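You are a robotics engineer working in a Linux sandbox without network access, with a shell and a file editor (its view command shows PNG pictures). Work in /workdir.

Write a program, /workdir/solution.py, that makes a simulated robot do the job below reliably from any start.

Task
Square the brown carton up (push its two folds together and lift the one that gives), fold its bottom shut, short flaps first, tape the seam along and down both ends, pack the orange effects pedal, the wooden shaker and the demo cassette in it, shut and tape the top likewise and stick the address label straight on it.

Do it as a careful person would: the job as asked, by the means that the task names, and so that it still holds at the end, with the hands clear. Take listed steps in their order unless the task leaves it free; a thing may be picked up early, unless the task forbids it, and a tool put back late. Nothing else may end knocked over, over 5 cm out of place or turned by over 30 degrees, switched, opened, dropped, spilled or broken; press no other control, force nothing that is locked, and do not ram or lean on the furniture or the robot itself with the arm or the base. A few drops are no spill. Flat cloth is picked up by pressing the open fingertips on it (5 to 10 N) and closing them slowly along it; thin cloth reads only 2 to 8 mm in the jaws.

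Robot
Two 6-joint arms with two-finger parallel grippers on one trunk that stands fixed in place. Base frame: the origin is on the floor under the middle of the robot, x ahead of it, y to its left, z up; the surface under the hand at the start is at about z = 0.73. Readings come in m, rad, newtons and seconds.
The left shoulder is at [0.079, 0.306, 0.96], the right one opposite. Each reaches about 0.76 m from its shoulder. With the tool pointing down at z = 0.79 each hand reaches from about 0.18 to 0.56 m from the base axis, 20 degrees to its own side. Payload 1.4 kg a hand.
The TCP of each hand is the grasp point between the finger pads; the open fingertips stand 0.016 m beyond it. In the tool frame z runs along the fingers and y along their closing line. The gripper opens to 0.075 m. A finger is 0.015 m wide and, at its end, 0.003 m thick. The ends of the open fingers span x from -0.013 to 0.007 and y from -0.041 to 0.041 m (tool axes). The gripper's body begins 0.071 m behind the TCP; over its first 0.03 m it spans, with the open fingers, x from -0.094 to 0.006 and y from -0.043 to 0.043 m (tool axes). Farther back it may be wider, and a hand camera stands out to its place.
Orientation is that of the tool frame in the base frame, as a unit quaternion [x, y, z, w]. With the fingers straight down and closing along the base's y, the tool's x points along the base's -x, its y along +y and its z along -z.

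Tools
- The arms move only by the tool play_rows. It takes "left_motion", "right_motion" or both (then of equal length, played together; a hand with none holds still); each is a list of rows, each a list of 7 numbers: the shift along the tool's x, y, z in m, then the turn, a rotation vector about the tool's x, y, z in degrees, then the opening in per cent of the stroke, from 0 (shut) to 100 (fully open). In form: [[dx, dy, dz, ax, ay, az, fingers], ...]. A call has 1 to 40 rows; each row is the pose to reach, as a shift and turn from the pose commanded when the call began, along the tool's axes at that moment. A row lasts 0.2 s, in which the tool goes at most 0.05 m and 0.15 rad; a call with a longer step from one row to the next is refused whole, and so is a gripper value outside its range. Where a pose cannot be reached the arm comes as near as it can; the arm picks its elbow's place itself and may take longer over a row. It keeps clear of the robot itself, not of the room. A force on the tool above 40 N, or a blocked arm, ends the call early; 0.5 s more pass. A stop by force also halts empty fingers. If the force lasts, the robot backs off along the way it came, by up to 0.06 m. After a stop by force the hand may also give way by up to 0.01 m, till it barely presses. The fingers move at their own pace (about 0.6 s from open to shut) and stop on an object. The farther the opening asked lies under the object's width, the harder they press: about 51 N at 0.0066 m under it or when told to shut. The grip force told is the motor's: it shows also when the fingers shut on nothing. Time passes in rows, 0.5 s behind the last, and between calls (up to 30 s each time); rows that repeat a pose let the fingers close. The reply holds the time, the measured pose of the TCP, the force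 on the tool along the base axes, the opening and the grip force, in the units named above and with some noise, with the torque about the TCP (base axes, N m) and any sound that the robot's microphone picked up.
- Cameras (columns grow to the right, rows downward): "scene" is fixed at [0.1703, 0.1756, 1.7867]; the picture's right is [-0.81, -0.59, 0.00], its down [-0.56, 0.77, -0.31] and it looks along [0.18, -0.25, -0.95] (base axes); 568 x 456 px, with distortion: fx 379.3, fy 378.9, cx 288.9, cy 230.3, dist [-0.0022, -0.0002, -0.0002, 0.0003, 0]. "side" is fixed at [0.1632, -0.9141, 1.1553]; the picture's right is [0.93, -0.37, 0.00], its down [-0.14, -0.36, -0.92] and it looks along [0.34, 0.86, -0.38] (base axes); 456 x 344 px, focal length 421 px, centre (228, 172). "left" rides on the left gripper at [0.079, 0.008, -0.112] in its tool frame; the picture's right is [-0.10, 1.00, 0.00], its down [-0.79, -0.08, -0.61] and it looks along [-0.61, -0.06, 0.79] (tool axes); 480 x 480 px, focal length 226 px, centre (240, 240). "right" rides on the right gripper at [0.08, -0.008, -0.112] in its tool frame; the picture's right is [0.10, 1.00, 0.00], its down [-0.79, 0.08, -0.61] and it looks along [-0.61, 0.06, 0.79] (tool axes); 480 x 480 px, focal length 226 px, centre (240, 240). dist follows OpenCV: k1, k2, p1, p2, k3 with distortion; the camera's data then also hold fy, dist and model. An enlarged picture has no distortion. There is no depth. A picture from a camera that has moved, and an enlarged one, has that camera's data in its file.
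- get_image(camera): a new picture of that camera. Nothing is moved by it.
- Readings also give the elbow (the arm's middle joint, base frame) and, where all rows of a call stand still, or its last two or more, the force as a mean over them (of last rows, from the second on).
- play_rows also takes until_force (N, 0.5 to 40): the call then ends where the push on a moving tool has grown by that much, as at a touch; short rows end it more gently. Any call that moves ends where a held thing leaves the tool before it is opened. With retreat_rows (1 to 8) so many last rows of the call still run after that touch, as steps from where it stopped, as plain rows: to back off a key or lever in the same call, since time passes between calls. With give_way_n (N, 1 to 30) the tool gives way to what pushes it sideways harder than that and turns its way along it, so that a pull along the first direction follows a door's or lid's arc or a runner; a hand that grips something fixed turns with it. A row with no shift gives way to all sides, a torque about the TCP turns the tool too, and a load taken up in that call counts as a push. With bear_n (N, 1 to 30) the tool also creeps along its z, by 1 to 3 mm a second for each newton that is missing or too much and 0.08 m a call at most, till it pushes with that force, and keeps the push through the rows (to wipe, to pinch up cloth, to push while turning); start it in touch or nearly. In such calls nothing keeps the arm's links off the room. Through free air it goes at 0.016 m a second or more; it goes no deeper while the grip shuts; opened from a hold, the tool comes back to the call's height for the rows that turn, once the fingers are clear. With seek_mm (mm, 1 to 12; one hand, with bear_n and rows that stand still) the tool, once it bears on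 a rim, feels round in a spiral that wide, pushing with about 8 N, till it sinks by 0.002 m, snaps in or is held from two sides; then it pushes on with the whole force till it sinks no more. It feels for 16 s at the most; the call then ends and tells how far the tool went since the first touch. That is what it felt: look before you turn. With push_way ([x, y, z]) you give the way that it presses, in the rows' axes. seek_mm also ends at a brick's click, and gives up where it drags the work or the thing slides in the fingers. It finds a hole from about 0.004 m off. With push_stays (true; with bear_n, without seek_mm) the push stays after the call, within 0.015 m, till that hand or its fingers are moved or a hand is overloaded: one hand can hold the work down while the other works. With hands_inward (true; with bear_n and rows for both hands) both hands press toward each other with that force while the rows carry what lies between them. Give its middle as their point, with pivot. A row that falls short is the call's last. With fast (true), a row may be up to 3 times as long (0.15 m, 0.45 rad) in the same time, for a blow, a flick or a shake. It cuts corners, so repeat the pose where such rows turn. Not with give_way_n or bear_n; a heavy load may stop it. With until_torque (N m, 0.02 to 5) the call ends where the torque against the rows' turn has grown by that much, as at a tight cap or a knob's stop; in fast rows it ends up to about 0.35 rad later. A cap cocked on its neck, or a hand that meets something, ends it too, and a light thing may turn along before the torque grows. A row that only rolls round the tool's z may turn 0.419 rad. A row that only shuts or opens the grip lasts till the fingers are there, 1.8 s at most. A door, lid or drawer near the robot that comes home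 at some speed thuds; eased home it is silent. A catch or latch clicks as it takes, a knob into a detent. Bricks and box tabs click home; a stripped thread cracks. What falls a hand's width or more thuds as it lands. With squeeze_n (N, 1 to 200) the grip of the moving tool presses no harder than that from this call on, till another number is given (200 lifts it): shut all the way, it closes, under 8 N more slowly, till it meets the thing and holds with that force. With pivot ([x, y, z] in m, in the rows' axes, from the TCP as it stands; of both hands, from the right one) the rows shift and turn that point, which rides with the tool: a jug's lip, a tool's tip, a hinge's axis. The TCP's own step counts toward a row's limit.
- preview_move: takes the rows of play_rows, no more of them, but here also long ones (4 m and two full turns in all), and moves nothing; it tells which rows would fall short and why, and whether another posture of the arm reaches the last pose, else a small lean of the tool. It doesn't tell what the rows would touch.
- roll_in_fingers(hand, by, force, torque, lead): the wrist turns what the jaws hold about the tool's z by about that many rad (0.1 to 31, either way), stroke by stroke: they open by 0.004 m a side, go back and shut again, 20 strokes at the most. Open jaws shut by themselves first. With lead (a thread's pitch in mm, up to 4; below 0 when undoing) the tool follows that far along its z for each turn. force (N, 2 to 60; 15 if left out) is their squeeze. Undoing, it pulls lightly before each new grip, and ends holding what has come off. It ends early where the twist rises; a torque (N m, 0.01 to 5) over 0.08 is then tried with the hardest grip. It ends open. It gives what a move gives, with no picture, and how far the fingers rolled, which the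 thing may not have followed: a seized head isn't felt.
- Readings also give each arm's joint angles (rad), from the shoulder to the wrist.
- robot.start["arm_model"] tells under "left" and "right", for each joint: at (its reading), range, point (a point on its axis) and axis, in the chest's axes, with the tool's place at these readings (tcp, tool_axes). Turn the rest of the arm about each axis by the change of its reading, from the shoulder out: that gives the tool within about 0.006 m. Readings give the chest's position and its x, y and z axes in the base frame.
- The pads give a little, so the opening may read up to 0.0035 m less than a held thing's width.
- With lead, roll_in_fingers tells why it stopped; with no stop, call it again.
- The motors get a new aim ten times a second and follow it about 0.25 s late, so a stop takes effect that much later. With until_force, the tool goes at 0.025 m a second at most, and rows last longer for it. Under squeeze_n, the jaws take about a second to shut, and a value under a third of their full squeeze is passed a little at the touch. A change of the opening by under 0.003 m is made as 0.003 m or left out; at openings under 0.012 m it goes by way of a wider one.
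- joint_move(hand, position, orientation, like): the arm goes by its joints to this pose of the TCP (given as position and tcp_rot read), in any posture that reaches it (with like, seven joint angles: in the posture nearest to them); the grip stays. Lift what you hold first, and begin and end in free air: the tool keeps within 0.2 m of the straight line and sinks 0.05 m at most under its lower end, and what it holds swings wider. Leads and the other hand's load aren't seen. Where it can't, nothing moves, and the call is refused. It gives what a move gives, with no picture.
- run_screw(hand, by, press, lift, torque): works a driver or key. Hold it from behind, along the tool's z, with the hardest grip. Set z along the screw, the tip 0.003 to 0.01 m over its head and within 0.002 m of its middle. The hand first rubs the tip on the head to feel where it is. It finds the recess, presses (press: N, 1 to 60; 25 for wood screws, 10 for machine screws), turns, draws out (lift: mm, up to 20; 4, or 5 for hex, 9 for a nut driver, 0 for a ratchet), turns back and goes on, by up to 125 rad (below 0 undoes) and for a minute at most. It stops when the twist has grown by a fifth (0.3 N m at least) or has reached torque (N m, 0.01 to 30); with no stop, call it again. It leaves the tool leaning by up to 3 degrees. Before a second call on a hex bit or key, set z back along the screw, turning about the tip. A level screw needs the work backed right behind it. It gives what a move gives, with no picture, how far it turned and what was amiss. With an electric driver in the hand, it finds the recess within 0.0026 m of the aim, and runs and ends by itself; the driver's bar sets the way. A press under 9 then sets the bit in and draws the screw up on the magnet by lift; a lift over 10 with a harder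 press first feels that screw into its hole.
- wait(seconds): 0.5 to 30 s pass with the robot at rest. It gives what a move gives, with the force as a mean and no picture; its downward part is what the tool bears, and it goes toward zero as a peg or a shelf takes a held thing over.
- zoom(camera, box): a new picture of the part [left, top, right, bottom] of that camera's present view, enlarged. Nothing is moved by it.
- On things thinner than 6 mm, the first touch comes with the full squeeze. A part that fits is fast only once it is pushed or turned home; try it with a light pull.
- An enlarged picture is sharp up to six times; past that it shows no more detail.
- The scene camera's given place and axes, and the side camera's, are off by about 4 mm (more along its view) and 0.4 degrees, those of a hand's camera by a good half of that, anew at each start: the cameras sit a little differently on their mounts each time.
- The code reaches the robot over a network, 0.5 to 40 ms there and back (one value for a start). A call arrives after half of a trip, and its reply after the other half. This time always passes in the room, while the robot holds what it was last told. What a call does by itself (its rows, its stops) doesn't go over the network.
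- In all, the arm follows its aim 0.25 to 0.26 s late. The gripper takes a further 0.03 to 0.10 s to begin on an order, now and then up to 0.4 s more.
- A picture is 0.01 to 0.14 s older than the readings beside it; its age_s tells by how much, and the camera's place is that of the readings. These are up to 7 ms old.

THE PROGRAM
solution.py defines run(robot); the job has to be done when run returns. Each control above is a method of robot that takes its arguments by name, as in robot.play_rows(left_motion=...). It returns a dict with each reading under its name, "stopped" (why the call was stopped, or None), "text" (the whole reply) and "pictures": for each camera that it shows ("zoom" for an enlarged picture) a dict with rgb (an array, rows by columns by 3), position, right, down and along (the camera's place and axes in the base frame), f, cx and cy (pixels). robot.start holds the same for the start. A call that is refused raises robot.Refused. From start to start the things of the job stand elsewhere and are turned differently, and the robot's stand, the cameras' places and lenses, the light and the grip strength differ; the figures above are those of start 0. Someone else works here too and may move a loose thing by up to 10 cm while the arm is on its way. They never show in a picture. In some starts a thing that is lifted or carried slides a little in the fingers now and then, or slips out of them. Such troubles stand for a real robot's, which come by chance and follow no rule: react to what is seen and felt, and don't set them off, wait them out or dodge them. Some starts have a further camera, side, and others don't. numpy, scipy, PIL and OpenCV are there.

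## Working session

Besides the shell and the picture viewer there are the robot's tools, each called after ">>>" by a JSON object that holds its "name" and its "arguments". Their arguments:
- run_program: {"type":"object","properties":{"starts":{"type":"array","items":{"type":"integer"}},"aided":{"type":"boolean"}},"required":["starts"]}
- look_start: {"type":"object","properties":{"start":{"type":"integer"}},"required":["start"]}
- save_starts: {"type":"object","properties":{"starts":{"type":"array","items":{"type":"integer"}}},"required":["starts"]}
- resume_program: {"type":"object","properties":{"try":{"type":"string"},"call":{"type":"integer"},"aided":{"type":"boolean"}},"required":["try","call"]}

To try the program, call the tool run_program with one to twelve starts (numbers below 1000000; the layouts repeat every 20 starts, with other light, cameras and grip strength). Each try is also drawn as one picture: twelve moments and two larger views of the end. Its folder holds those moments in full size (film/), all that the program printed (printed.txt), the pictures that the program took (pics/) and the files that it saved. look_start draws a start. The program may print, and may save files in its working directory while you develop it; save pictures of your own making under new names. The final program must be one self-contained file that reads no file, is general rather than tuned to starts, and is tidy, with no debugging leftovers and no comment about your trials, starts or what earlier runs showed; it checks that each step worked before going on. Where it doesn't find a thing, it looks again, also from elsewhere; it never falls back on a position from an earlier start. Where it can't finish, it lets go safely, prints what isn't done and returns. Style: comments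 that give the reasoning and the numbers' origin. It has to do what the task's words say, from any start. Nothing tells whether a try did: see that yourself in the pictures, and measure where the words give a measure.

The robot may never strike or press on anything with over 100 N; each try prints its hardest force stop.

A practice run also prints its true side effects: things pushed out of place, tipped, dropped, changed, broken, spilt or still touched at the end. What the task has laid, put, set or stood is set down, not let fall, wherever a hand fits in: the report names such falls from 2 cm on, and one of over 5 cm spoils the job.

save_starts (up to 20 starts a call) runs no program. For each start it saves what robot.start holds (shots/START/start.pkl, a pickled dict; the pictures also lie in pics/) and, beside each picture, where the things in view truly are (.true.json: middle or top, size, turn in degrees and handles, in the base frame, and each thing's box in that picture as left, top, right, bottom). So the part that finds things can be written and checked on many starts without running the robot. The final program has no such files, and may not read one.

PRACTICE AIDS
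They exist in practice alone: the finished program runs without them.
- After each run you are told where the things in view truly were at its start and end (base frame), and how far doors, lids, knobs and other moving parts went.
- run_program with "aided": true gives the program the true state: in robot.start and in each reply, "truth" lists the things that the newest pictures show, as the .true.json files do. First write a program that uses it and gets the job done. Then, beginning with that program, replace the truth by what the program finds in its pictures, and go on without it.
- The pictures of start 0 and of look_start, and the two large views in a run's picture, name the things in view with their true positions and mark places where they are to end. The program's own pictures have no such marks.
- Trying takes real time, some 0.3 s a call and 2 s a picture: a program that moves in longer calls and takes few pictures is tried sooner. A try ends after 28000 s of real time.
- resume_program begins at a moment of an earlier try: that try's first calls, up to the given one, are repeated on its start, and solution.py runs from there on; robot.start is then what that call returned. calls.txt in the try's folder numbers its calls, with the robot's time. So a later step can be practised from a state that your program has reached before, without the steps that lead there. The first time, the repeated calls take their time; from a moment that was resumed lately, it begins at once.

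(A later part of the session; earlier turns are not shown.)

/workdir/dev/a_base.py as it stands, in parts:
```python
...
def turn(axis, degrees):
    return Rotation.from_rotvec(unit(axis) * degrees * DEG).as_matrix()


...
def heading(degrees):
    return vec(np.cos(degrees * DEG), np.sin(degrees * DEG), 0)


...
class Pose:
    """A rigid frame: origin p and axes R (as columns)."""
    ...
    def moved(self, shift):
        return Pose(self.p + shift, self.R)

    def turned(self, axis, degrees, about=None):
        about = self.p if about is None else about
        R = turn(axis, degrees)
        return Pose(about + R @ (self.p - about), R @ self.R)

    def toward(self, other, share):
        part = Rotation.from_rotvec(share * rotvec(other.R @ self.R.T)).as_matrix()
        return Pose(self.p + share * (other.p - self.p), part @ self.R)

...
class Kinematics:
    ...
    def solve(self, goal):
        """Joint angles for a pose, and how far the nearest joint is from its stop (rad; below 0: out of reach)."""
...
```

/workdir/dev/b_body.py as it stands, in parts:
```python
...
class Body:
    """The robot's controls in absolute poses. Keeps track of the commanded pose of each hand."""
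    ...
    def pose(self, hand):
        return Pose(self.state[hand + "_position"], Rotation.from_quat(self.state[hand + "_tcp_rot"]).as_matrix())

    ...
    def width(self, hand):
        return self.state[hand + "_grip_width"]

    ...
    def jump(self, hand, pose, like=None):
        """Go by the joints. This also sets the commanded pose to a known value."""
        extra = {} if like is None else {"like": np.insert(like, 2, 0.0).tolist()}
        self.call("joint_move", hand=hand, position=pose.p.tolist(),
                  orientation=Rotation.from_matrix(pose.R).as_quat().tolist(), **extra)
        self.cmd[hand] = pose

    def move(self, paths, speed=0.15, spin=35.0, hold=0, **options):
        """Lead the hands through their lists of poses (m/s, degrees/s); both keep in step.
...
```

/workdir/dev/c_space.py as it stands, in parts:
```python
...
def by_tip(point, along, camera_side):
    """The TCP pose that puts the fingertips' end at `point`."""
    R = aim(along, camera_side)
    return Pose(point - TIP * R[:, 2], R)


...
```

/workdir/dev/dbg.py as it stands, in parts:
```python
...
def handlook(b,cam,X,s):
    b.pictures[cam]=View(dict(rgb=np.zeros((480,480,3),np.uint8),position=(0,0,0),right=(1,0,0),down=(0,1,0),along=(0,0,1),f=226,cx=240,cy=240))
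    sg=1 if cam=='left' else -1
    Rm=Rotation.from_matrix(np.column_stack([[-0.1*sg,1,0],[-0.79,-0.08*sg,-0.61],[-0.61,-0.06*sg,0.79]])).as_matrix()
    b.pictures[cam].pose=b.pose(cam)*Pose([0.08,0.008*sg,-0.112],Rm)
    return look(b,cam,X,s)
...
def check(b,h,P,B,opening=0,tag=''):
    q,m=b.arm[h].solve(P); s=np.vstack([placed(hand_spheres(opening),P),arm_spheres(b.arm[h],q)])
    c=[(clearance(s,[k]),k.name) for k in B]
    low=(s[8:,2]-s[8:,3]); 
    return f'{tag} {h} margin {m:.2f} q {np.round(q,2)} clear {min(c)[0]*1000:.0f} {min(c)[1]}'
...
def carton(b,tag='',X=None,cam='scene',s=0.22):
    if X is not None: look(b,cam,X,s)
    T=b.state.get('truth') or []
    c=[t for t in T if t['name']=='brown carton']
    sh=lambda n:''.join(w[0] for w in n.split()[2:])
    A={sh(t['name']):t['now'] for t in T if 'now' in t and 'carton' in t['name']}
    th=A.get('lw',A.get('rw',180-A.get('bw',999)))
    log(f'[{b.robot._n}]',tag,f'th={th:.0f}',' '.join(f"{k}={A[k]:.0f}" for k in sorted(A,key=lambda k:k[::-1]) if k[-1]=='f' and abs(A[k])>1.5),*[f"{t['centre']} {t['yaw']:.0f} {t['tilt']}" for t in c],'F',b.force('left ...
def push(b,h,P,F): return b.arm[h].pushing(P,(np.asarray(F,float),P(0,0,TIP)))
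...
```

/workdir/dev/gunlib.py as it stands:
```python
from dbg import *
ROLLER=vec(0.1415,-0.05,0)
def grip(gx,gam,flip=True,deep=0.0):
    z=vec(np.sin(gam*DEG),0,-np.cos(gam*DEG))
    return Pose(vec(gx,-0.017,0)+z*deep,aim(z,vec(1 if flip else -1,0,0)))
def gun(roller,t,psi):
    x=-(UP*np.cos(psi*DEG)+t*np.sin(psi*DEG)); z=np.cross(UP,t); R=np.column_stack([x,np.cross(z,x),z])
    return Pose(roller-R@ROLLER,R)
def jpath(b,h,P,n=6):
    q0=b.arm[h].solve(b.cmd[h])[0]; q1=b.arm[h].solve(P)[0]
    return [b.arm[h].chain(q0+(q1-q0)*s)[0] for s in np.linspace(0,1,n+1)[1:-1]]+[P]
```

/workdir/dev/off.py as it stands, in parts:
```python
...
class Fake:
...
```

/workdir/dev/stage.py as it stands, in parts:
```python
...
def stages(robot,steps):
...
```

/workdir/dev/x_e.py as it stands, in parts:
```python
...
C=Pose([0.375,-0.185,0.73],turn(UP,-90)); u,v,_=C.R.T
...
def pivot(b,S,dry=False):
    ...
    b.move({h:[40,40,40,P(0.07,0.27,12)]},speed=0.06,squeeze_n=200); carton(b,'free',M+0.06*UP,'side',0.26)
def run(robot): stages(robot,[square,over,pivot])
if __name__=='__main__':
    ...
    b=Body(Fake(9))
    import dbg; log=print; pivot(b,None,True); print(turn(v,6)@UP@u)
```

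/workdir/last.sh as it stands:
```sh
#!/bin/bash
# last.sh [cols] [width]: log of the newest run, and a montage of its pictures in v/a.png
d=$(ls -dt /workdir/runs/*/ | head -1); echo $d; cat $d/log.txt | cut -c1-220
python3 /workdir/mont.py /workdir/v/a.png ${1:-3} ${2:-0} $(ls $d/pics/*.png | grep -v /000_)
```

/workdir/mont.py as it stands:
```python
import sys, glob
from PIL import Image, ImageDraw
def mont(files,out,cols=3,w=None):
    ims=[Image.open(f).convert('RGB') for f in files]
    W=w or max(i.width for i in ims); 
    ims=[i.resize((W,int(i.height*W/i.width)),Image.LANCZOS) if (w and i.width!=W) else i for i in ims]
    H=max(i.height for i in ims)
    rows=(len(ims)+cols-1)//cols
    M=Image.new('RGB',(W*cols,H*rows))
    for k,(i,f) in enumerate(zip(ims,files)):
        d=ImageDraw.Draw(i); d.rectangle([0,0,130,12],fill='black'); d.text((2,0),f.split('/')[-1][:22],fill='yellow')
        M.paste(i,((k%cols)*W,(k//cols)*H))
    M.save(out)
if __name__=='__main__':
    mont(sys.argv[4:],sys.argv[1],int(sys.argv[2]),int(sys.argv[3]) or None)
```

>>> {"name": "resume_program", "arguments": {"try": "031_start9", "call": 47, "aided": true}}

```text
start 9: the program ran to its end; ended at 83 s after 26 calls; force stops 0; side effects: none; picture: runs/035_start9/film.png
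truly, at the start (base frame, m): brown carton middle [0.375, -0.185, 0.732], turned -90.0 degrees; orange effects pedal middle [0.564, -0.095, 0.749], turned -102.0 degrees; brown carton inside top [0.33, -0.185, 0.808], turned -90.0 degrees; wooden shaker middle [0.364, 0.108, 0.748], turned -13.0 degrees; demo cassette middle [0.565, -0.26, 0.765], turned -88.0 degrees; address label middle [0.5, 0.055, 0.805], turned -90.0 degrees; woofer middle [0.315, 0.365, 0.759], turned -90.0 degrees; brass thumb nut middle [0.295, 0.463, 0.737], turned -90.0 degrees; brass thumb nut middle [0.35, 0.463, 0.737], turned -90.0 degrees; woofer ring middle [0.315, 0.245, 0.735], turned -90.0 degrees; plywood frame middle [0.49, 0.385, 0.742], turned 0.0 degrees; brown carton left bottom flap middle [0.29, -0.155, 0.738], turned to 0.0 degrees (shut 90.0, open 0.0); brown carton front bottom flap middle [0.286, -0.185, 0.732], turned to 0.0 degrees (shut 90.0, open 0.0); brown carton left wall middle [0.375, -0.155, 0.738], turned to 2.0 degrees (shut 90.0, open 0.0); brown carton back bottom flap middle [0.286, -0.335, 0.741], turned to 0.0 degrees (shut 90.0, open 0.0); brown carton back wall middle [0.375, -0.335, 0.741], turned to 178.0 degrees (shut 90.0, open 0.0)
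truly, at the end (base frame, m): brown carton middle [0.379, -0.184, 0.732], turned -90.0 degrees; orange effects pedal middle [0.564, -0.095, 0.749], turned -102.0 degrees; wooden shaker middle [0.364, 0.108, 0.748], turned -13.0 degrees; demo cassette middle [0.565, -0.26, 0.765], turned -88.0 degrees; address label middle [0.5, 0.055, 0.805], turned -90.0 degrees; brown carton back top flap middle [0.468, -0.204, 0.884], turned to -0.2 degrees (shut 90.0, open 0.0); brown carton back wall middle [0.379, -0.203, 0.884], turned to 97.7 degrees (shut 90.0, open 0.0); brown carton right top flap middle [0.463, -0.301, 0.808], turned to -0.0 degrees (shut 90.0, open 0.0); brown carton right wall middle [0.378, -0.3, 0.808], turned to 82.3 degrees (shut 90.0, open 0.0); brown carton back bottom flap middle [0.291, -0.203, 0.88], turned to 6.4 degrees (shut 90.0, open 0.0); brown carton right bottom flap middle [0.294, -0.299, 0.808], turned to 1.4 degrees (shut 90.0, open 0.0); woofer ring middle [0.315, 0.245, 0.735], turned -90.0 degrees; brown carton left bottom flap middle [0.295, -0.086, 0.808], turned to 0.0 degrees (shut 90.0, open 0.0); brown carton left wall middle [0.38, -0.087, 0.808], turned to 82.3 degrees (shut 90.0, open 0.0); brown carton left top flap middle [0.465, -0.088, 0.808], turned to 1.3 degrees (shut 90.0, open 0.0); label feeder middle [0.526, 0.055, 0.767], turned -90.0 degrees
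truly, parts that move: brown carton left bottom flap turns from 90 (shut) to 0 (open) degrees: 0 at the start, 0 to 0 on the way, 0 at the end; brown carton front bottom flap turns from 90 (shut) to 0 (open) degrees: 0 at the start, 0 to 1 on the way, 1 at the end; brown carton left wall turns from 90 (shut) to 0 (open) degrees: 2 at the start, 2 to 83.9 on the way, 82.3 at the end; brown carton back bottom flap turns from 90 (shut) to 0 (open) degrees: 0 at the start, 0 to 17.3 on the way, 6.4 at the end; brown carton back wall turns from 90 (shut) to 0 (open) degrees: 178 at the start, 96.1 to 178 on the way, 97.7 at the end; brown carton right bottom flap turns from 90 (shut) to 0 (open) degrees: 1.5 at the start, 0.2 to 1.5 on the way, 1.4 at the end; brown carton right wall turns from 90 (shut) to 0 (open) degrees: 83.9 at the start, 82 to 83.9 on the way, 82.3 at the end; brown carton right top flap turns from 90 (shut) to 0 (open) degrees: -0 at the start, -0 to -0 on the way, -0 at the end
```

```bash
cd /workdir; ./last.sh 5 330
```

```text
/workdir/runs/035_start9/
resume /workdir/ck/58.10_1.4475_0.9198.pkl 58.10_1.4472_0.9200
[[0.631, 0.078], [0.6, 0.049], [0.674, 0.078], [0.441, 0.079], [0.302, 0.079], [0.247, 0.08], [0.251, 0.081], [0.217, 0.08], [0.24, 0.077], [0.247, 0.074]]
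[4] down th=84 bbf=16 [0.38, -0.185, 0.732] -90 1 F [0.3 0.4 0.4] [-2.3 -1.1  6.4]
[7] shut th=82 bbf=17 [0.38, -0.184, 0.733] -90 1 F [ 0.6 -0.8 -0.3] [-0.4 -0.6  6. ]
0.0183 4.8
[10] (-0.103, 0.17, 15) w=0.0 th=82 bbf=6 [0.379, -0.184, 0.732] -90 0 F [0.4 0.2 0.1] [-1.  -0.2 -1.2]
[12] (-0.103, 0.21, 10) w=0.0 th=82 bbf=6 [0.379, -0.184, 0.732] -90 0 F [-0.4 -0.5  0. ] [-1.  -0.1 -0.4]
[14] (-0.103, 0.245, 10) w=0.0 th=82 bbf=6 [0.379, -0.184, 0.732] -90 0 F [ 0.1 -0.1  0. ] [-0.7 -0.3 -0.5]
[16] (-0.09, 0.262, 10) w=0.0 th=82 bbf=6 [0.379, -0.184, 0.732] -90 0 F [ 0.9 -0.6  0.6] [-1.5 -0.2 -0.1]
[18] (-0.05, 0.265, 10) w=0.0 th=82 bbf=6 [0.379, -0.184, 0.732] -90 0 F [ 0.1 -0.3 -0.3] [-0.5 -0.5  0. ]
[20] (0.0, 0.26, 8) w=0.0 th=82 bbf=6 [0.379, -0.184, 0.732] -90 0 F [ 0.7 -0.7  0.2] [-0.9 -1.1 -0.1]
[22] (0.04, 0.243, 8) w=0.0 th=82 bbf=6 [0.379, -0.184, 0.732] -90 0 F [ 0.3 -0.7 -0.2] [-1.   0.3 -1.5]
[24] (0.07, 0.228, 8) w=0.0 th=82 bbf=6 [0.379, -0.184, 0.732] -90 0 F [ 0.3 -0.9  0.8] [-1.7 -0.1  0.1]
[26] free th=82 bbf=6 [0.379, -0.184, 0.732] -90 0 F [0.2 0.5 0.6] [ 0.5 -0.1  0.2]
MARK pivot call 73 t=83
```

View /workdir/v/a.png

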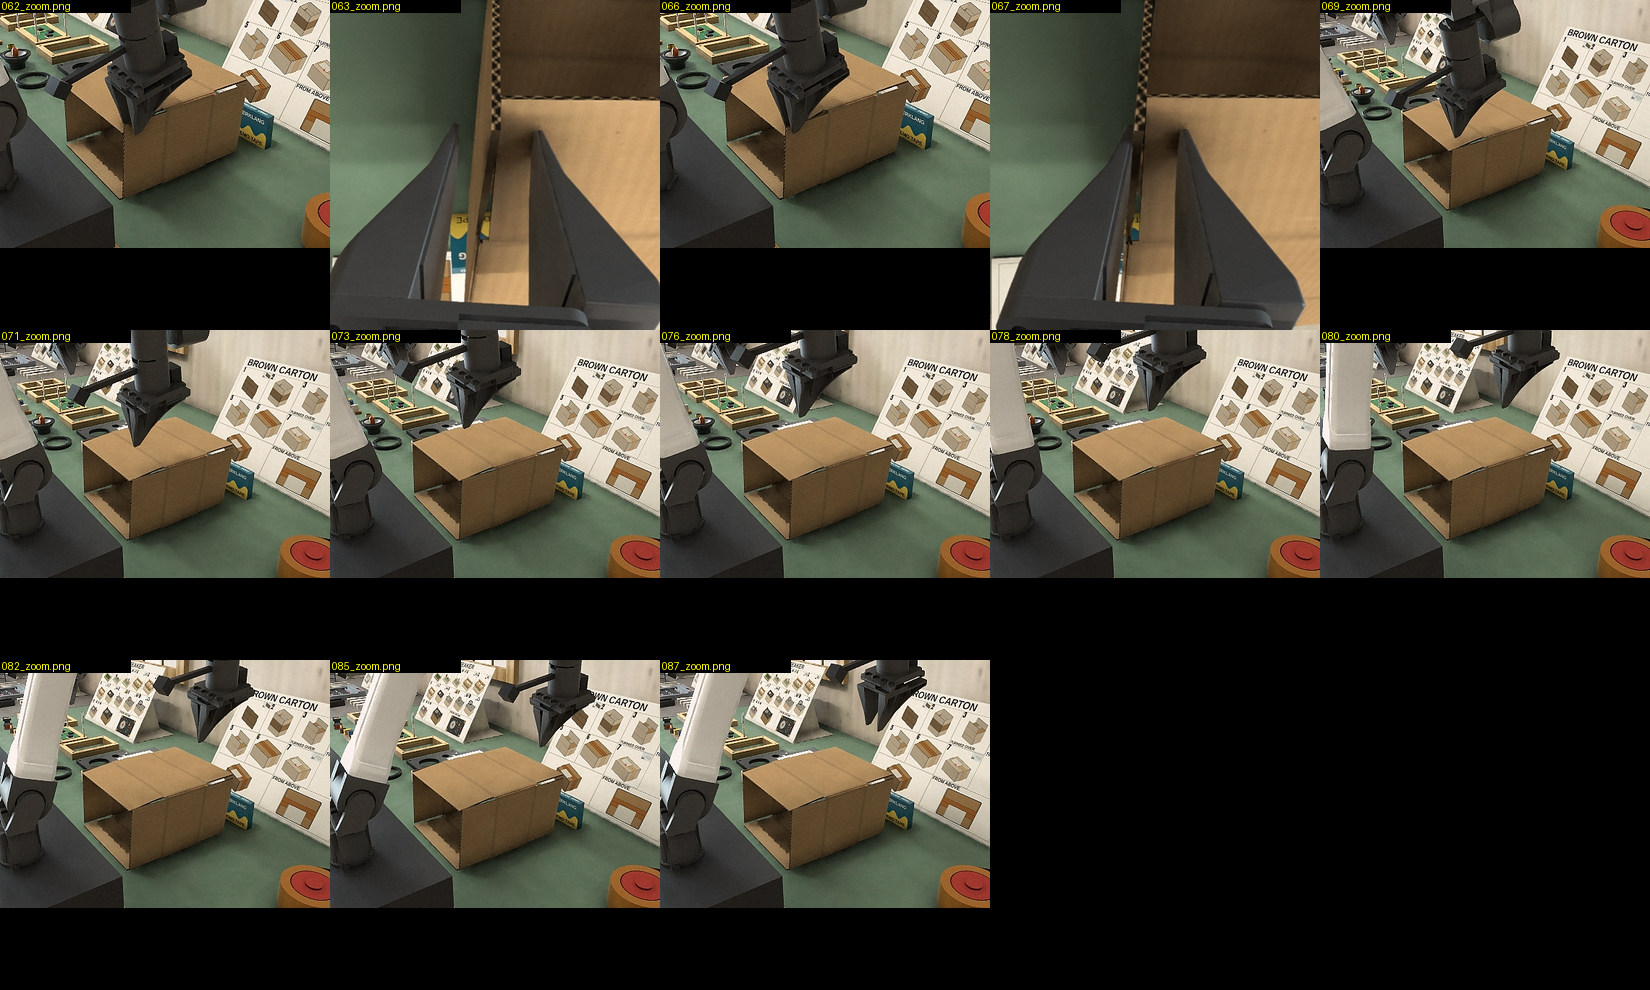

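```bash
cd /workdir; python3 - <<'E'
s=open('dev/x_e.py').read()
s=s.replace("def run(robot): stages(robot,[square,over,pivot])",'''def law(b,S):
    h='right'
    def P(a,r=0.062): return by_tip(C(0.016,-0.05-r*np.cos(a*DEG)-0.004*np.sin(a*DEG),0.153-r*np.sin(a*DEG)+0.004*np.cos(a*DEG)),v*(0.15+a/200)-UP,-v)
    b.jump(h,P(-30)); b.move({h:[0,P(-10)]},hold=2)
    for seq in ((3,8,15),(15,25,35),(35,50,65)):
        for a in seq: b.move({h:P(a)},speed=0.04,hold=3); carton(b,f'a {a}',M,'side'); 
        for a in (seq[-1]-12,seq[-1]-25,-10): b.move({h:P(a)},speed=0.04,hold=3); carton(b,f'   back {a}',M,'side')
def run(robot): stages(robot,[square,over,law])''')
open('dev/x_e.py','w').write(s)
E
```

```text
(no output)
```

>>> {"name": "resume_program", "arguments": {"try": "031_start9", "call": 47, "aided": true}}

```text
start 9: the program ran to its end; ended at 93 s after 39 calls; force stops 0; side effects: none; picture: runs/036_start9/film.png
truly, at the start (base frame, m): brown carton middle [0.375, -0.185, 0.732], turned -90.0 degrees; orange effects pedal middle [0.564, -0.095, 0.749], turned -102.0 degrees; brown carton inside top [0.33, -0.185, 0.808], turned -90.0 degrees; wooden shaker middle [0.364, 0.108, 0.748], turned -13.0 degrees; demo cassette middle [0.565, -0.26, 0.765], turned -88.0 degrees; address label middle [0.5, 0.055, 0.805], turned -90.0 degrees; woofer middle [0.315, 0.365, 0.759], turned -90.0 degrees; brass thumb nut middle [0.295, 0.463, 0.737], turned -90.0 degrees; brass thumb nut middle [0.35, 0.463, 0.737], turned -90.0 degrees; woofer ring middle [0.315, 0.245, 0.735], turned -90.0 degrees; plywood frame middle [0.49, 0.385, 0.742], turned 0.0 degrees; brown carton left bottom flap middle [0.29, -0.155, 0.738], turned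 to 0.0 degrees (shut 90.0, open 0.0); brown carton front bottom flap middle [0.286, -0.185, 0.732], turned to 0.0 degrees (shut 90.0, open 0.0); brown carton left wall middle [0.375, -0.155, 0.738], turned to 2.0 degrees (shut 90.0, open 0.0); brown carton back bottom flap middle [0.286, -0.335, 0.741], turned to 0.0 degrees (shut 90.0, open 0.0); brown carton back wall middle [0.375, -0.335, 0.741], turned to 178.0 degrees (shut 90.0, open 0.0)
truly, at the end (base frame, m): brown carton middle [0.39, -0.183, 0.732], turned -90.0 degrees; orange effects pedal middle [0.566, -0.095, 0.749], turned -102.0 degrees; wooden shaker middle [0.364, 0.108, 0.748], turned -13.0 degrees; demo cassette middle [0.565, -0.26, 0.765], turned -88.0 degrees; address label middle [0.5, 0.055, 0.805], turned -90.0 degrees; brown carton back bottom flap middle [0.304, -0.203, 0.868], turned to 24.1 degrees (shut 90.0, open 0.0); brown carton back wall middle [0.39, -0.204, 0.884], turned to 98.1 degrees (shut 90.0, open 0.0); brown carton right bottom flap middle [0.304, -0.301, 0.807], turned to -1.5 degrees (shut 90.0, open 0.0); brown carton left bottom flap middle [0.305, -0.086, 0.808], turned to 0.0 degrees (shut 90.0, open 0.0); brown carton front bottom flap middle [0.301, -0.182, 0.733], turned to 1.3 degrees (shut 90.0, open 0.0); brown carton right wall middle [0.389, -0.3, 0.808], turned to 81.9 degrees (shut 90.0, open 0.0); brown carton left wall middle [0.39, -0.086, 0.808], turned to 81.9 degrees (shut 90.0, open 0.0); brown carton back top flap middle [0.479, -0.204, 0.884], turned to -0.2 degrees (shut 90.0, open 0.0); brown carton right top flap middle [0.474, -0.301, 0.807], turned to -0.0 degrees (shut 90.0, open 0.0); brown carton left top flap middle [0.475, -0.088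, 0.808], turned to 1.3 degrees (shut 90.0, open 0.0); woofer ring middle [0.315, 0.245, 0.735], turned -90.0 degrees
truly, parts that move: brown carton left bottom flap turns from 90 (shut) to 0 (open) degrees: 0 at the start, 0 to 0 on the way, 0 at the end; brown carton front bottom flap turns from 90 (shut) to 0 (open) degrees: 0 at the start, 0 to 2 on the way, 1.3 at the end; brown carton left wall turns from 90 (shut) to 0 (open) degrees: 2 at the start, 2 to 83.9 on the way, 81.9 at the end; brown carton back bottom flap turns from 90 (shut) to 0 (open) degrees: 0 at the start, 0 to 51.2 on the way, 24.1 at the end; brown carton back wall turns from 90 (shut) to 0 (open) degrees: 178 at the start, 96.1 to 178 on the way, 98.1 at the end; brown carton right bottom flap turns from 90 (shut) to 0 (open) degrees: 1.5 at the start, -4.9 to 1.5 on the way, -1.5 at the end; brown carton right wall turns from 90 (shut) to 0 (open) degrees: 83.9 at the start, 81.7 to 83.9 on the way, 81.9 at the end; brown carton right top flap turns from 90 (shut) to 0 (open) degrees: -0 at the start, -0 to -0 on the way, -0 at the end
```

```bash
cd /workdir; ./last.sh 6 250
```

```text
/workdir/runs/036_start9/
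resume /workdir/ck/58.10_1.4475_0.9198.pkl 58.10_1.4472_0.9200
[5] a 3 th=84 bbf=2 [0.38, -0.185, 0.732] -90 0 F [-0.3  0.  -0.2] [-0.5  0.6  0.2]
[7] a 8 th=84 bbf=5 [0.38, -0.185, 0.732] -90 0 F [ 0.7 -1.   0.3] [0.4 0.7 1.8]
[9] a 15 th=83 bbf=10 [0.38, -0.185, 0.733] -90 1 F [ 0.4  0.3 -0.4] [-0.6 -0.5  3.6]
[11]    back 3 th=84 bbf=3 [0.38, -0.185, 0.732] -90 0 F [-0.2 -0.1  0.5] [0.1 0.7 0. ]
[13]    back -10 th=84 bbf=2 [0.38, -0.185, 0.732] -90 0 F [ 0.2 -0.4 -0.1] [ 0.2 -0.2  0.1]
[15]    back -10 th=84 bbf=2 [0.38, -0.185, 0.732] -90 0 F [ 0.4 -0.2 -0.1] [-1.   0.3  0.1]
[17] a 15 th=83 bbf=9 fbf=2 [0.38, -0.185, 0.733] -90 2 F [0.5 0.2 0.1] [-0.3 -0.6  2.5]
[19] a 25 th=83 bbf=15 fbf=2 [0.38, -0.185, 0.733] -90 2 F [-0.1 -0.4  0.1] [-0.6  0.2  5.8]
[21] a 35 th=82 bbf=25 fbf=2 [0.38, -0.185, 0.733] -90 2 F [-0.3  0.3  0.4] [-1.2 -0.2  6.7]
[23]    back 23 th=83 bbf=18 fbf=2 [0.38, -0.185, 0.733] -90 2 F [ 0.4 -0.4  0.7] [-1.6 -0.4  2.2]
[25]    back 10 th=83 bbf=10 [0.38, -0.185, 0.732] -90 0 F [ 0.4 -0.1 -0.2] [-0.2 -0.5  0.3]
[27]    back -10 th=83 bbf=10 [0.38, -0.185, 0.732] -90 0 F [ 0.   1.  -0.1] [-0.6 -0.4 -1.2]
[29] a 35 th=82 bbf=26 fbf=2 [0.38, -0.185, 0.733] -90 2 F [ 0.2  0.2 -0.2] [-2.  -0.6  6.2]
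[31] a 50 th=82 bbf=42 rbf=-4 [0.38, -0.184, 0.732] -90 0 F [0.2 0.1 0. ] [-2.4 -0.8  6.6]
[33] a 65 th=82 bbf=51 rbf=-5 [0.389, -0.183, 0.732] -90 0 F [ 1.  -0.2  0.4] [-2.6 -0.6  6. ]
[35]    back 53 th=82 bbf=44 rbf=-4 [0.39, -0.183, 0.732] -90 1 F [-0.2  0.1 -0.8] [-0.5 -0.2  1.5]
[37]    back 40 th=82 bbf=33 rbf=-2 [0.39, -0.183, 0.733] -90 1 F [-0.3  0.  -0.2] [-0.4 -0.4  0.4]
[39]    back -10 th=82 bbf=24 [0.39, -0.183, 0.732] -90 0 F [ 0.6 -0.6  0.3] [-0.1 -0.5  0.1]
MARK law call 86 t=93
```

```bash
cd /workdir
python3 - <<'E'
s=open('dev/x_e.py').read()
s=s.replace("def run(robot): stages(robot,[square,over,law])",'''def boxK(x,y,hd,up):
    """standing carton; hd heading of u; up=+1 upright"""
    X=heading(hd); Z=up*UP
    return Pose((x,y,0.73+0.1267),np.column_stack([X,np.cross(Z,X),Z]))
def stand2(b,S,dry=False):
    h='left'; K0=Pose(C(0.008,0.005,0.078),np.column_stack([u,-UP,v]))
    lam=18
    P=by_tip(C(-0.1067+0.075/np.tan(84*DEG),0.005-0.125+0.018,0.075),v*np.sin(lam*DEG)-UP*np.cos(lam*DEG),v).turned(v,6)
    g=K0.inv()*P; K1=boxK(0.385,-0.16,-62,-1)
    Ka=K0.moved(0.10*UP); Kb=K1.moved(0.05*UP)
    way=[P.moved(-0.04*v+0.12*UP),P.moved(-0.04*v),P]+[K*g for K in [Ka]+[Ka.toward(Kb,s) for s in (0.25,0.5,0.75,1)]+[K1]]+[(K1*g).moved(0.05*UP)]
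    for W in way: log(check(b,h,W,B,0.04))
    if dry: return
    b.jump('right',by_tip(vec(0.35,-0.45,1.0),vec(0.3,0,-1),vec(-1,0,0)))
    b.jump(h,way[0]); b.move({h:[50,way[1],way[2]]},speed=0.08,hold=2); carton(b,'at',M,'side'); handlook(b,h,b.pose(h).p,0.06)
    b.move({h:[0]},hold=5); carton(b,f'shut {b.width(h)}',M,'side'); handlook(b,h,b.pose(h).p,0.06)
    for W in way[3:-1]:
        b.move({h:push(b,h,W,0.8*UP)},speed=0.08,spin=25); carton(b,f'w={b.width(h)}',M+0.06*UP,'side',0.26)
    b.move({h:[50,50,50,way[-1]]},speed=0.06); carton(b,'free',M+0.06*UP,'side',0.26)
    log([t for t in b.state['truth'] if 'carton' in t['name']])
def run(robot): stages(robot,[square,over,stand2])''').replace("pivot(b,None,True); print(turn(v,6)@UP@u)","stand2(b,None,True)")
open('dev/x_e.py','w').write(s)
E
cd dev; python3 x_e.py
```

```text
 left margin 0.26 q [ 1.39  0.56  1.35  1.27  1.9  -1.76] clear 54 plate
 left margin 0.30 q [ 1.39  0.71  1.61  0.86  1.9  -1.76] clear -21 plate
 left margin 0.20 q [ 1.29  0.73  1.57  0.85  1.9  -1.86] clear 12 plate
 left margin 0.20 q [ 1.29  0.6   1.37  1.18  1.9  -1.86] clear 50 plate
 left margin 0.04 q [ 1.14  0.67  1.03  1.49  1.51 -1.93] clear 67 plate
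 left margin -0.52 q [ 0.96  1.04  0.24  2.05  1.14 -2.06] clear 49 plate
 left margin -0.76 q [ 0.78  1.1   0.24  2.29  0.83 -2.29] clear 45 plate
 left margin -1.14 q [ 0.63  1.24  0.24  2.68  0.63 -2.68] clear 36 plate
 left margin -1.06 q [ 0.63  1.33  0.24  2.6   0.63 -2.68] clear 31 plate
 left margin -1.14 q [ 0.63  1.24  0.24  2.68  0.63 -2.68] clear 36 plate
```

```bash
cd /workdir
python3 - <<'E'
s=open('dev/x_e.py').read()
s=s.replace("def run(robot): stages(robot,[square,over,stand2])",'''def stand3(b,S,dry=False):
    h='right'; lam=45; a=v*np.sin(lam*DEG)-UP*np.cos(lam*DEG)
    E=C(0.016,0.005-0.125,0.155)           # middle of the upper flap's free edge
    R=aim(a,u); upv=np.cross(u,a); upv*=np.sign(upv[2])
    ins=0.024; gap=ins*np.tan((90-lam)*DEG)
    P=Pose(E+a*(ins-TIP)+upv*gap/2,R)
    # carton frames while it hinges in the fingers: flap edge on the tool axis
    def hand(tau,V,lean):
        z=0.25*np.sin(tau*DEG)+0.155*np.cos(tau*DEG)
        Rr=turn(u,-(lam-lean))@R; return Pose(C(0.016,V,z)+Rr[:,2]*(ins-TIP),Rr)
    way=[P.moved(-0.05*a+0.03*UP),P.moved(-0.05*a),P,hand(10,-0.11,45),hand(20,-0.10,45),hand(32,-0.08,45),hand(45,-0.06,45),hand(60,-0.03,30),hand(75,0.02,15),hand(84,0.05,6),hand(90,0.06,0)]
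    for W in way: log(check(b,h,W,B,0.04))
    if dry: return
    b.jump(h,way[0]); b.move({h:[(gap+0.016)/0.00075,way[1],way[2]]},speed=0.08,hold=2); carton(b,'at',M,'side'); handlook(b,h,b.pose(h).p,0.06)
    b.move({h:[0]},hold=6,squeeze_n=10); carton(b,f'shut {b.width(h)}',M,'side'); handlook(b,h,b.pose(h).p,0.06)
    for k,W in enumerate(way[3:]):
        b.move({h:W},speed=0.08,spin=25,**({'squeeze_n':200} if k==4 else {})); carton(b,f'w={b.width(h)}',M+0.06*UP,'side',0.26)
    b.move({h:[50,50,50,way[-1].moved(0.035*UP).turned(u,8)]},speed=0.06); carton(b,'free',M+0.06*UP,'side',0.26)
def run(robot): stages(robot,[square,over,stand3])''').replace("stand2(b,None,True)","stand3(b,None,True)")
open('dev/x_e.py','w').write(s)
E
cd dev; python3 x_e.py
```

```text
 right margin 0.51 q [ 1.2  -0.56  2.54  0.81  2.29 -0.51] clear 62 plate
 right margin 0.41 q [ 1.2  -0.52  2.65  0.66  2.29 -0.51] clear 37 plate
 right margin 0.30 q [ 1.   -0.38  2.76  0.27  2.21 -0.73] clear 47 plate
 right margin 0.40 q [ 0.99 -0.47  2.66  0.46  2.21 -0.74] clear 64 plate
 right margin 0.52 q [ 0.95 -0.5   2.53  0.58  2.18 -0.79] clear 73 plate
 right margin 0.66 q [ 0.86 -0.48  2.4   0.65  2.14 -0.88] clear 74 plate
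 right margin 0.76 q [ 0.79 -0.44  2.29  0.67  2.09 -0.95] clear 75 plate
 right margin 0.61 q [ 0.61 -0.2   1.98  0.92  1.86 -1.03] clear 80 plate
 right margin 0.38 q [ 0.45  0.14  1.61  1.15  1.68 -1.13] clear 80 plate
 right margin 0.22 q [ 0.39  0.38  1.35  1.32  1.61 -1.18] clear 76 plate
 right margin 0.12 q [ 0.36  0.51  1.21  1.42  1.57 -1.21] clear 73 plate
```

>>> {"name": "resume_program", "arguments": {"try": "031_start9", "call": 47, "aided": true}}

```text
start 9: the program ran to its end; ended at 80 s after 26 calls; force stops 0; side effects: none; picture: runs/037_start9/film.png
truly, at the start (base frame, m): brown carton middle [0.375, -0.185, 0.732], turned -90.0 degrees; orange effects pedal middle [0.564, -0.095, 0.749], turned -102.0 degrees; brown carton inside top [0.33, -0.185, 0.808], turned -90.0 degrees; wooden shaker middle [0.364, 0.108, 0.748], turned -13.0 degrees; demo cassette middle [0.565, -0.26, 0.765], turned -88.0 degrees; address label middle [0.5, 0.055, 0.805], turned -90.0 degrees; woofer middle [0.315, 0.365, 0.759], turned -90.0 degrees; brass thumb nut middle [0.295, 0.463, 0.737], turned -90.0 degrees; brass thumb nut middle [0.35, 0.463, 0.737], turned -90.0 degrees; woofer ring middle [0.315, 0.245, 0.735], turned -90.0 degrees; plywood frame middle [0.49, 0.385, 0.742], turned 0.0 degrees; brown carton left bottom flap middle [0.29, -0.155, 0.738], turned to 0.0 degrees (shut 90.0, open 0.0); brown carton front bottom flap middle [0.286, -0.185, 0.732], turned to 0.0 degrees (shut 90.0, open 0.0); brown carton left wall middle [0.375, -0.155, 0.738], turned to 2.0 degrees (shut 90.0, open 0.0); brown carton back bottom flap middle [0.286, -0.335, 0.741], turned to 0.0 degrees (shut 90.0, open 0.0); brown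 carton back wall middle [0.375, -0.335, 0.741], turned to 178.0 degrees (shut 90.0, open 0.0)
truly, at the end (base frame, m): brown carton middle [0.286, -0.164, 0.856], turned -90.0 degrees; orange effects pedal middle [0.565, -0.095, 0.749], turned -102.0 degrees; brown carton inside top [0.362, -0.164, 0.901], turned -90.0 degrees; wooden shaker middle [0.364, 0.108, 0.748], turned -13.0 degrees; demo cassette middle [0.565, -0.26, 0.765], turned -88.0 degrees; address label middle [0.5, 0.055, 0.805], turned -90.0 degrees; brown carton back bottom flap middle [0.435, -0.199, 0.945], turned to 0.8 degrees (shut 90.0, open 0.0); brown carton right bottom flap middle [0.36, -0.287, 0.941], turned to 1.4 degrees (shut 90.0, open 0.0); brown carton back wall middle [0.435, -0.199, 0.856], turned to 103.5 degrees (shut 90.0, open 0.0); brown carton left bottom flap middle [0.361, -0.075, 0.941], turned to 0.0 degrees (shut 90.0, open 0.0); brown carton front bottom flap middle [0.286, -0.164, 0.945], turned to 0.3 degrees (shut 90.0, open 0.0); brown carton right wall middle [0.36, -0.288, 0.856], turned to 76.5 degrees (shut 90.0, open 0.0); brown carton left wall middle [0.361, -0.075, 0.856], turned to 76.5 degrees (shut 90.0, open 0.0); brown carton back top flap middle [0.435, -0.199, 0.768], turned to 0.0 degrees (shut 90.0, open 0.0); brown carton right top flap middle [0.36, -0.288, 0.772], turned to 0.1 degrees (shut 90.0, open 0.0); brown carton left top flap middle [0.361, -0.075, 0.772], turned to 0.4 degrees (shut 90.0, open 0.0)
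truly, parts that move: brown carton left bottom flap turns from 90 (shut) to 0 (open) degrees: 0 at the start, 0 to 0 on the way, 0 at the end; brown carton front bottom flap turns from 90 (shut) to 0 (open) degrees: 0 at the start, 0 to 0.3 on the way, 0.3 at the end; brown carton left wall turns from 90 (shut) to 0 (open) degrees: 2 at the start, 2 to 83.9 on the way, 76.5 at the end; brown carton back bottom flap turns from 90 (shut) to 0 (open) degrees: 0 at the start, -11.6 to 3.5 on the way, 0.8 at the end; brown carton back wall turns from 90 (shut) to 0 (open) degrees: 178 at the start, 96.1 to 178 on the way, 103.5 at the end; brown carton right bottom flap turns from 90 (shut) to 0 (open) degrees: 1.5 at the start, 1.4 to 1.5 on the way, 1.4 at the end; brown carton right wall turns from 90 (shut) to 0 (open) degrees: 83.9 at the start, 76.4 to 83.9 on the way, 76.5 at the end; brown carton right top flap turns from 90 (shut) to 0 (open) degrees: -0 at the start, -0 to 0.1 on the way, 0.1 at the end
```

```bash
cd /workdir; ./last.sh 5 330
```

```text
/workdir/runs/037_start9/
resume /workdir/ck/58.10_1.4475_0.9198.pkl 58.10_1.4472_0.9200
 right margin 0.51 q [ 1.2  -0.56  2.54  0.81  2.29 -0.51] clear 62 plate
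 right margin 0.41 q [ 1.2  -0.52  2.65  0.66  2.29 -0.51] clear 37 plate
 right margin 0.30 q [ 1.   -0.38  2.76  0.27  2.21 -0.73] clear 47 plate
 right margin 0.40 q [ 0.99 -0.47  2.66  0.46  2.21 -0.74] clear 64 plate
 right margin 0.52 q [ 0.95 -0.5   2.53  0.58  2.18 -0.79] clear 73 plate
 right margin 0.66 q [ 0.86 -0.48  2.4   0.65  2.14 -0.88] clear 74 plate
 right margin 0.76 q [ 0.79 -0.44  2.29  0.67  2.09 -0.95] clear 75 plate
 right margin 0.61 q [ 0.61 -0.2   1.98  0.92  1.86 -1.03] clear 80 plate
 right margin 0.38 q [ 0.45  0.14  1.61  1.15  1.68 -1.13] clear 80 plate
 right margin 0.22 q [ 0.39  0.38  1.35  1.32  1.61 -1.18] clear 76 plate
 right margin 0.12 q [ 0.36  0.51  1.21  1.42  1.57 -1.21] clear 73 plate
[4] at th=84  [0.38, -0.185, 0.732] -90 0 F [0.3 0.4 0.4] [-0.9 -0.4  0.2]
[7] shut 0.0205 th=80 bbf=-5 [0.387, -0.181, 0.732] -92 0 F [ 0.6 -0.8 -0.3] [-0.1 -1.   1.9]
[10] w=0.0148 th=80 bbf=-9 [0.366, -0.178, 0.741] -92 7 F [0.2 0.  0.8] [-0.7  1.2 -0.4]
[12] w=0.0088 th=79 bbf=-10 [0.346, -0.175, 0.763] -92 17 F [ 0.6  0.9 -0.5] [-0.6 -0.2  0. ]
[14] w=0.0034 th=78 bbf=-12 [0.324, -0.169, 0.788] -91 30 F [-0.2 -0.1  0.5] [ 0.7 -0.6  0.3]
[16] w=0.0031 th=77 bbf=-4 [0.31, -0.167, 0.81] -91 40 F [-0.1  0.1  0.2] [-0.3 -0.7 -1.4]
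[18] w=0.0031 th=77 bbf=-4 [0.298, -0.164, 0.83] -91 53 F [-0.1  0.2 -1. ] [-0.1 -0.6  1.2]
[20] w=0.0031 th=77 bbf=-3 [0.316, -0.163, 0.843] -92 67 F [ 0.4  0.2 -0.6] [ 0.4 -1.3  0.7]
[22] w=0.0031 th=76 bbf=3 [0.289, -0.163, 0.857] -90 87 F [ 0.6 -0.8 -0.2] [-1.7 -0.1 -1.4]
[24] w=0.003 th=76  [0.286, -0.164, 0.856] -90 90 F [-0.2  0.5 -0.9] [-2.8  0.3  1.6]
[26] free th=76  [0.286, -0.164, 0.856] -90 90 F [ 0.6 -0.8  0.2] [-0.7  0.1  0.4]
MARK stand3 call 73 t=80
```

View /workdir/v/a.png

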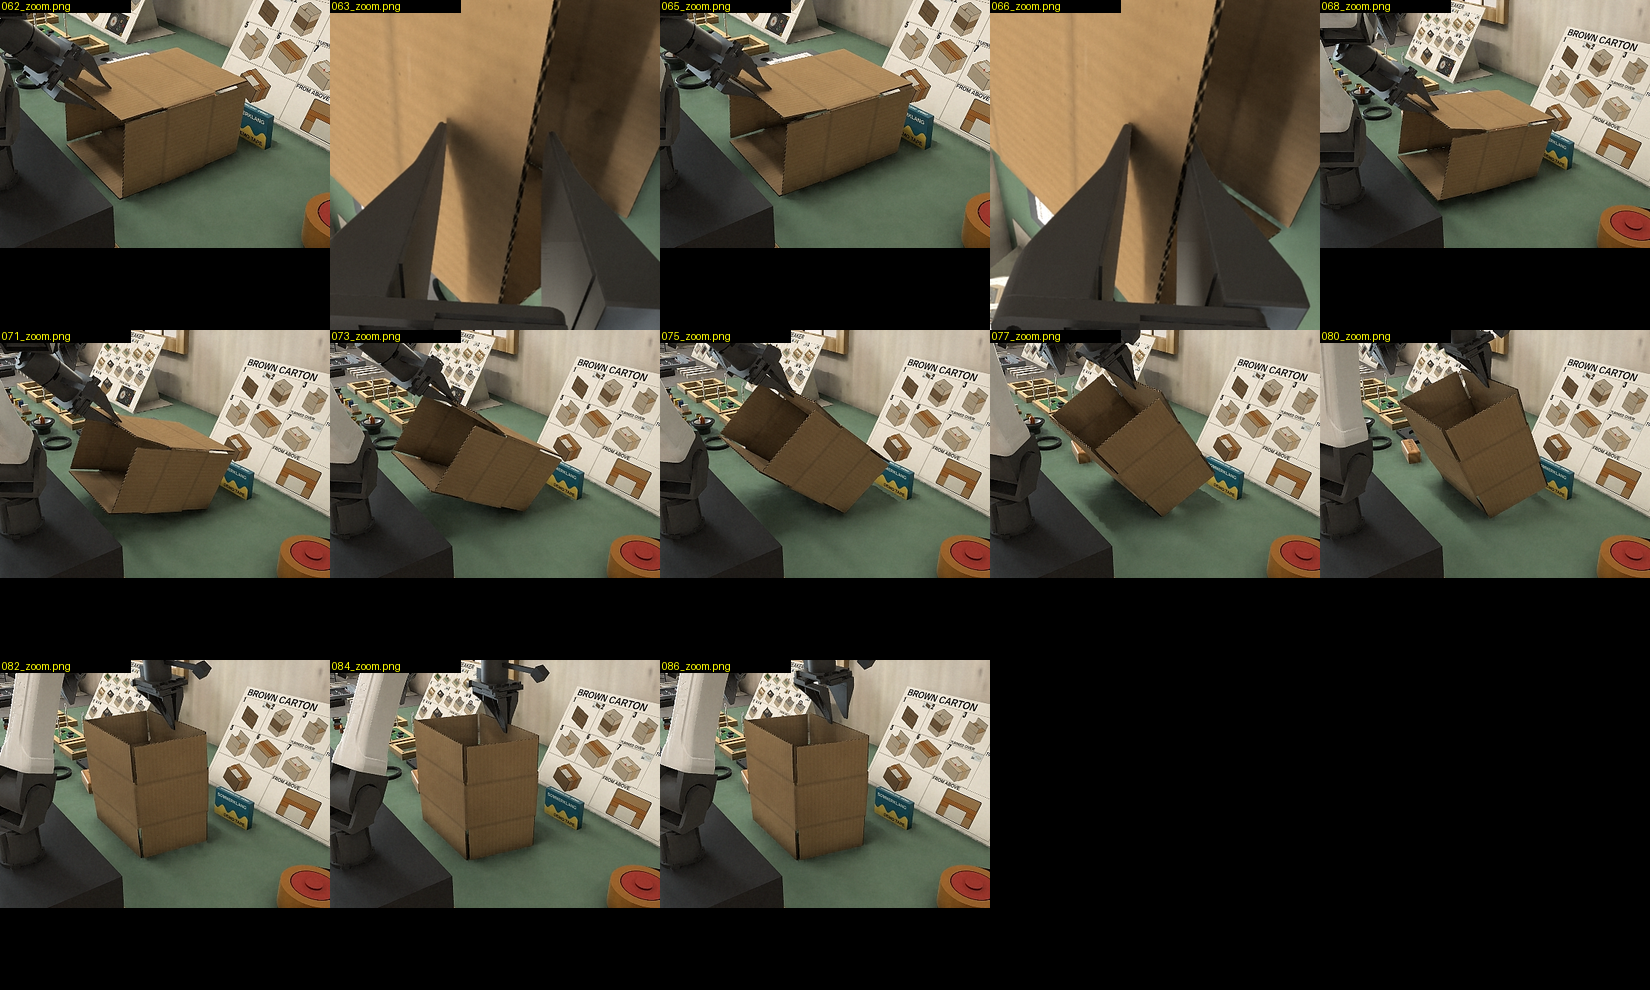

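```bash
cd /workdir
cat > dev/y_w.py <<'E'
from off import *
from gunlib import *
b=Body(Fake(9))
L=0.108
def path(H): return [(-L-0.035,H-0.045,0),(-L-0.012,H-0.045,0),(-L,H+0.012,5),(0,H+0.012,25),(L,H+0.012,55),(L+0.012,H-0.045,55),(L+0.03,H-0.05,25)]
for h in HANDS:
  for H in (0.908,0.836):
    print(h,H,'  y:',*[f'{y:12.2f}' for y in np.arange(0.1,-0.41,-0.075)])
    for x in (0.28,0.33,0.38,0.43,0.48):
        row=[]
        for y in np.arange(0.1,-0.41,-0.075):
            best=(-9,)
            for hd in range(0,360,15):
                t=heading(hd)
                for gam in (0,15,30):
                    g=grip(-0.055,gam,deep=0.006); m=9
                    for s,z,psi in path(H):
                        m=min(m,b.arm[h].solve(gun(vec(x,y,z)+t*s,t,psi)*g)[1])
                        if m<best[0]: break
                    if m>best[0]: best=(m,hd,gam)
            row.append('%5.2f/%3d/%2d'%best)
        print(f'   x={x:.2f}    ',*row)
E
cd dev; python3 y_w.py
```

```text
left 0.908   y:         0.10         0.03        -0.05        -0.12        -0.20        -0.28        -0.35
   x=0.28      0.36/ 45/ 0  0.51/ 60/15  0.59/ 45/15  0.77/ 45/15  0.73/ 30/15  0.70/ 30/ 0 -0.35/ 30/ 0
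   x=0.33      0.45/ 75/15  0.55/ 60/15  0.65/ 60/15  0.76/ 45/15  0.78/ 30/ 0  0.67/ 30/ 0 -0.35/ 30/ 0
   x=0.38      0.54/ 75/15  0.60/ 45/ 0  0.77/ 60/15  0.76/ 30/ 0  0.67/ 45/ 0  0.33/ 30/ 0 -0.38/ 30/ 0
   x=0.43      0.61/ 75/15  0.69/ 75/15  0.79/ 60/15  0.74/ 45/ 0  0.67/ 45/ 0 -0.35/ 45/ 0 -0.58/ 30/ 0
   x=0.48      0.67/ 60/ 0  0.78/ 75/15  0.80/ 45/ 0  0.77/ 45/ 0  0.53/ 45/ 0 -0.41/ 45/ 0 -0.76/ 45/ 0
left 0.836   y:         0.10         0.03        -0.05        -0.12        -0.20        -0.28        -0.35
   x=0.28      0.29/ 75/30  0.39/ 45/15  0.59/ 45/15  0.59/ 45/30  0.73/ 30/15  0.58/ 30/15  0.00/ 30/ 0
   x=0.33      0.35/ 60/15  0.48/ 75/30  0.59/ 45/15  0.68/ 45/15  0.69/ 30/15  0.71/ 30/ 0 -0.03/ 30/ 0
   x=0.38      0.44/ 90/30  0.59/ 60/15  0.59/ 60/30  0.74/ 45/15  0.68/ 30/ 0  0.44/ 30/ 0 -0.33/ 30/ 0
   x=0.43      0.61/ 75/15  0.61/ 60/15  0.68/ 60/15  0.72/ 45/15  0.60/ 45/ 0 -0.04/ 45/ 0 -0.53/ 30/ 0
   x=0.48      0.67/ 75/15  0.64/ 75/30  0.79/ 60/15  0.70/ 45/ 0  0.69/ 45/ 0 -0.34/ 45/ 0 -0.70/ 45/ 0
right 0.908   y:         0.10         0.03        -0.05        -0.12        -0.20        -0.28        -0.35
   x=0.28      0.70/165/15  0.61/165/15  0.42/135/ 0  0.37/135/ 0  0.25/120/ 0  0.18/105/ 0  0.20/ 90/ 0
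   x=0.33      0.75/165/15  0.62/135/ 0  0.52/150/15  0.41/120/ 0  0.34/120/ 0  0.32/105/ 0  0.32/ 90/ 0
   x=0.38      0.74/135/ 0  0.70/150/15  0.59/150/15  0.50/135/15  0.44/105/ 0  0.42/120/15  0.42/105/15
   x=0.43      0.80/135/ 0  0.77/150/15  0.64/135/15  0.65/135/15  0.54/120/15  0.50/ 90/ 0  0.52/105/15
   x=0.48      0.82/135/ 0  0.75/120/ 0  0.76/135/15  0.68/135/15  0.68/120/15  0.59/ 90/ 0  0.63/105/15
right 0.836   y:         0.10         0.03        -0.05        -0.12        -0.20        -0.28        -0.35
   x=0.28      0.64/180/30  0.46/150/15  0.38/150/15  0.27/165/30  0.26/150/30  0.21/120/30  0.24/105/30
   x=0.33      0.62/165/30  0.58/150/15  0.43/165/30  0.35/135/15  0.27/135/30  0.26/120/30  0.26/105/30
   x=0.38      0.72/150/15  0.61/165/30  0.51/135/15  0.46/150/30  0.39/120/15  0.34/105/15  0.34/ 90/15
   x=0.43      0.74/150/15  0.63/150/30  0.64/135/15  0.50/120/15  0.50/135/30  0.47/105/15  0.45/ 90/15
   x=0.48      0.70/135/15  0.73/135/15  0.64/135/15  0.61/120/15  0.56/120/15  0.59/105/15  0.54/ 90/15
```

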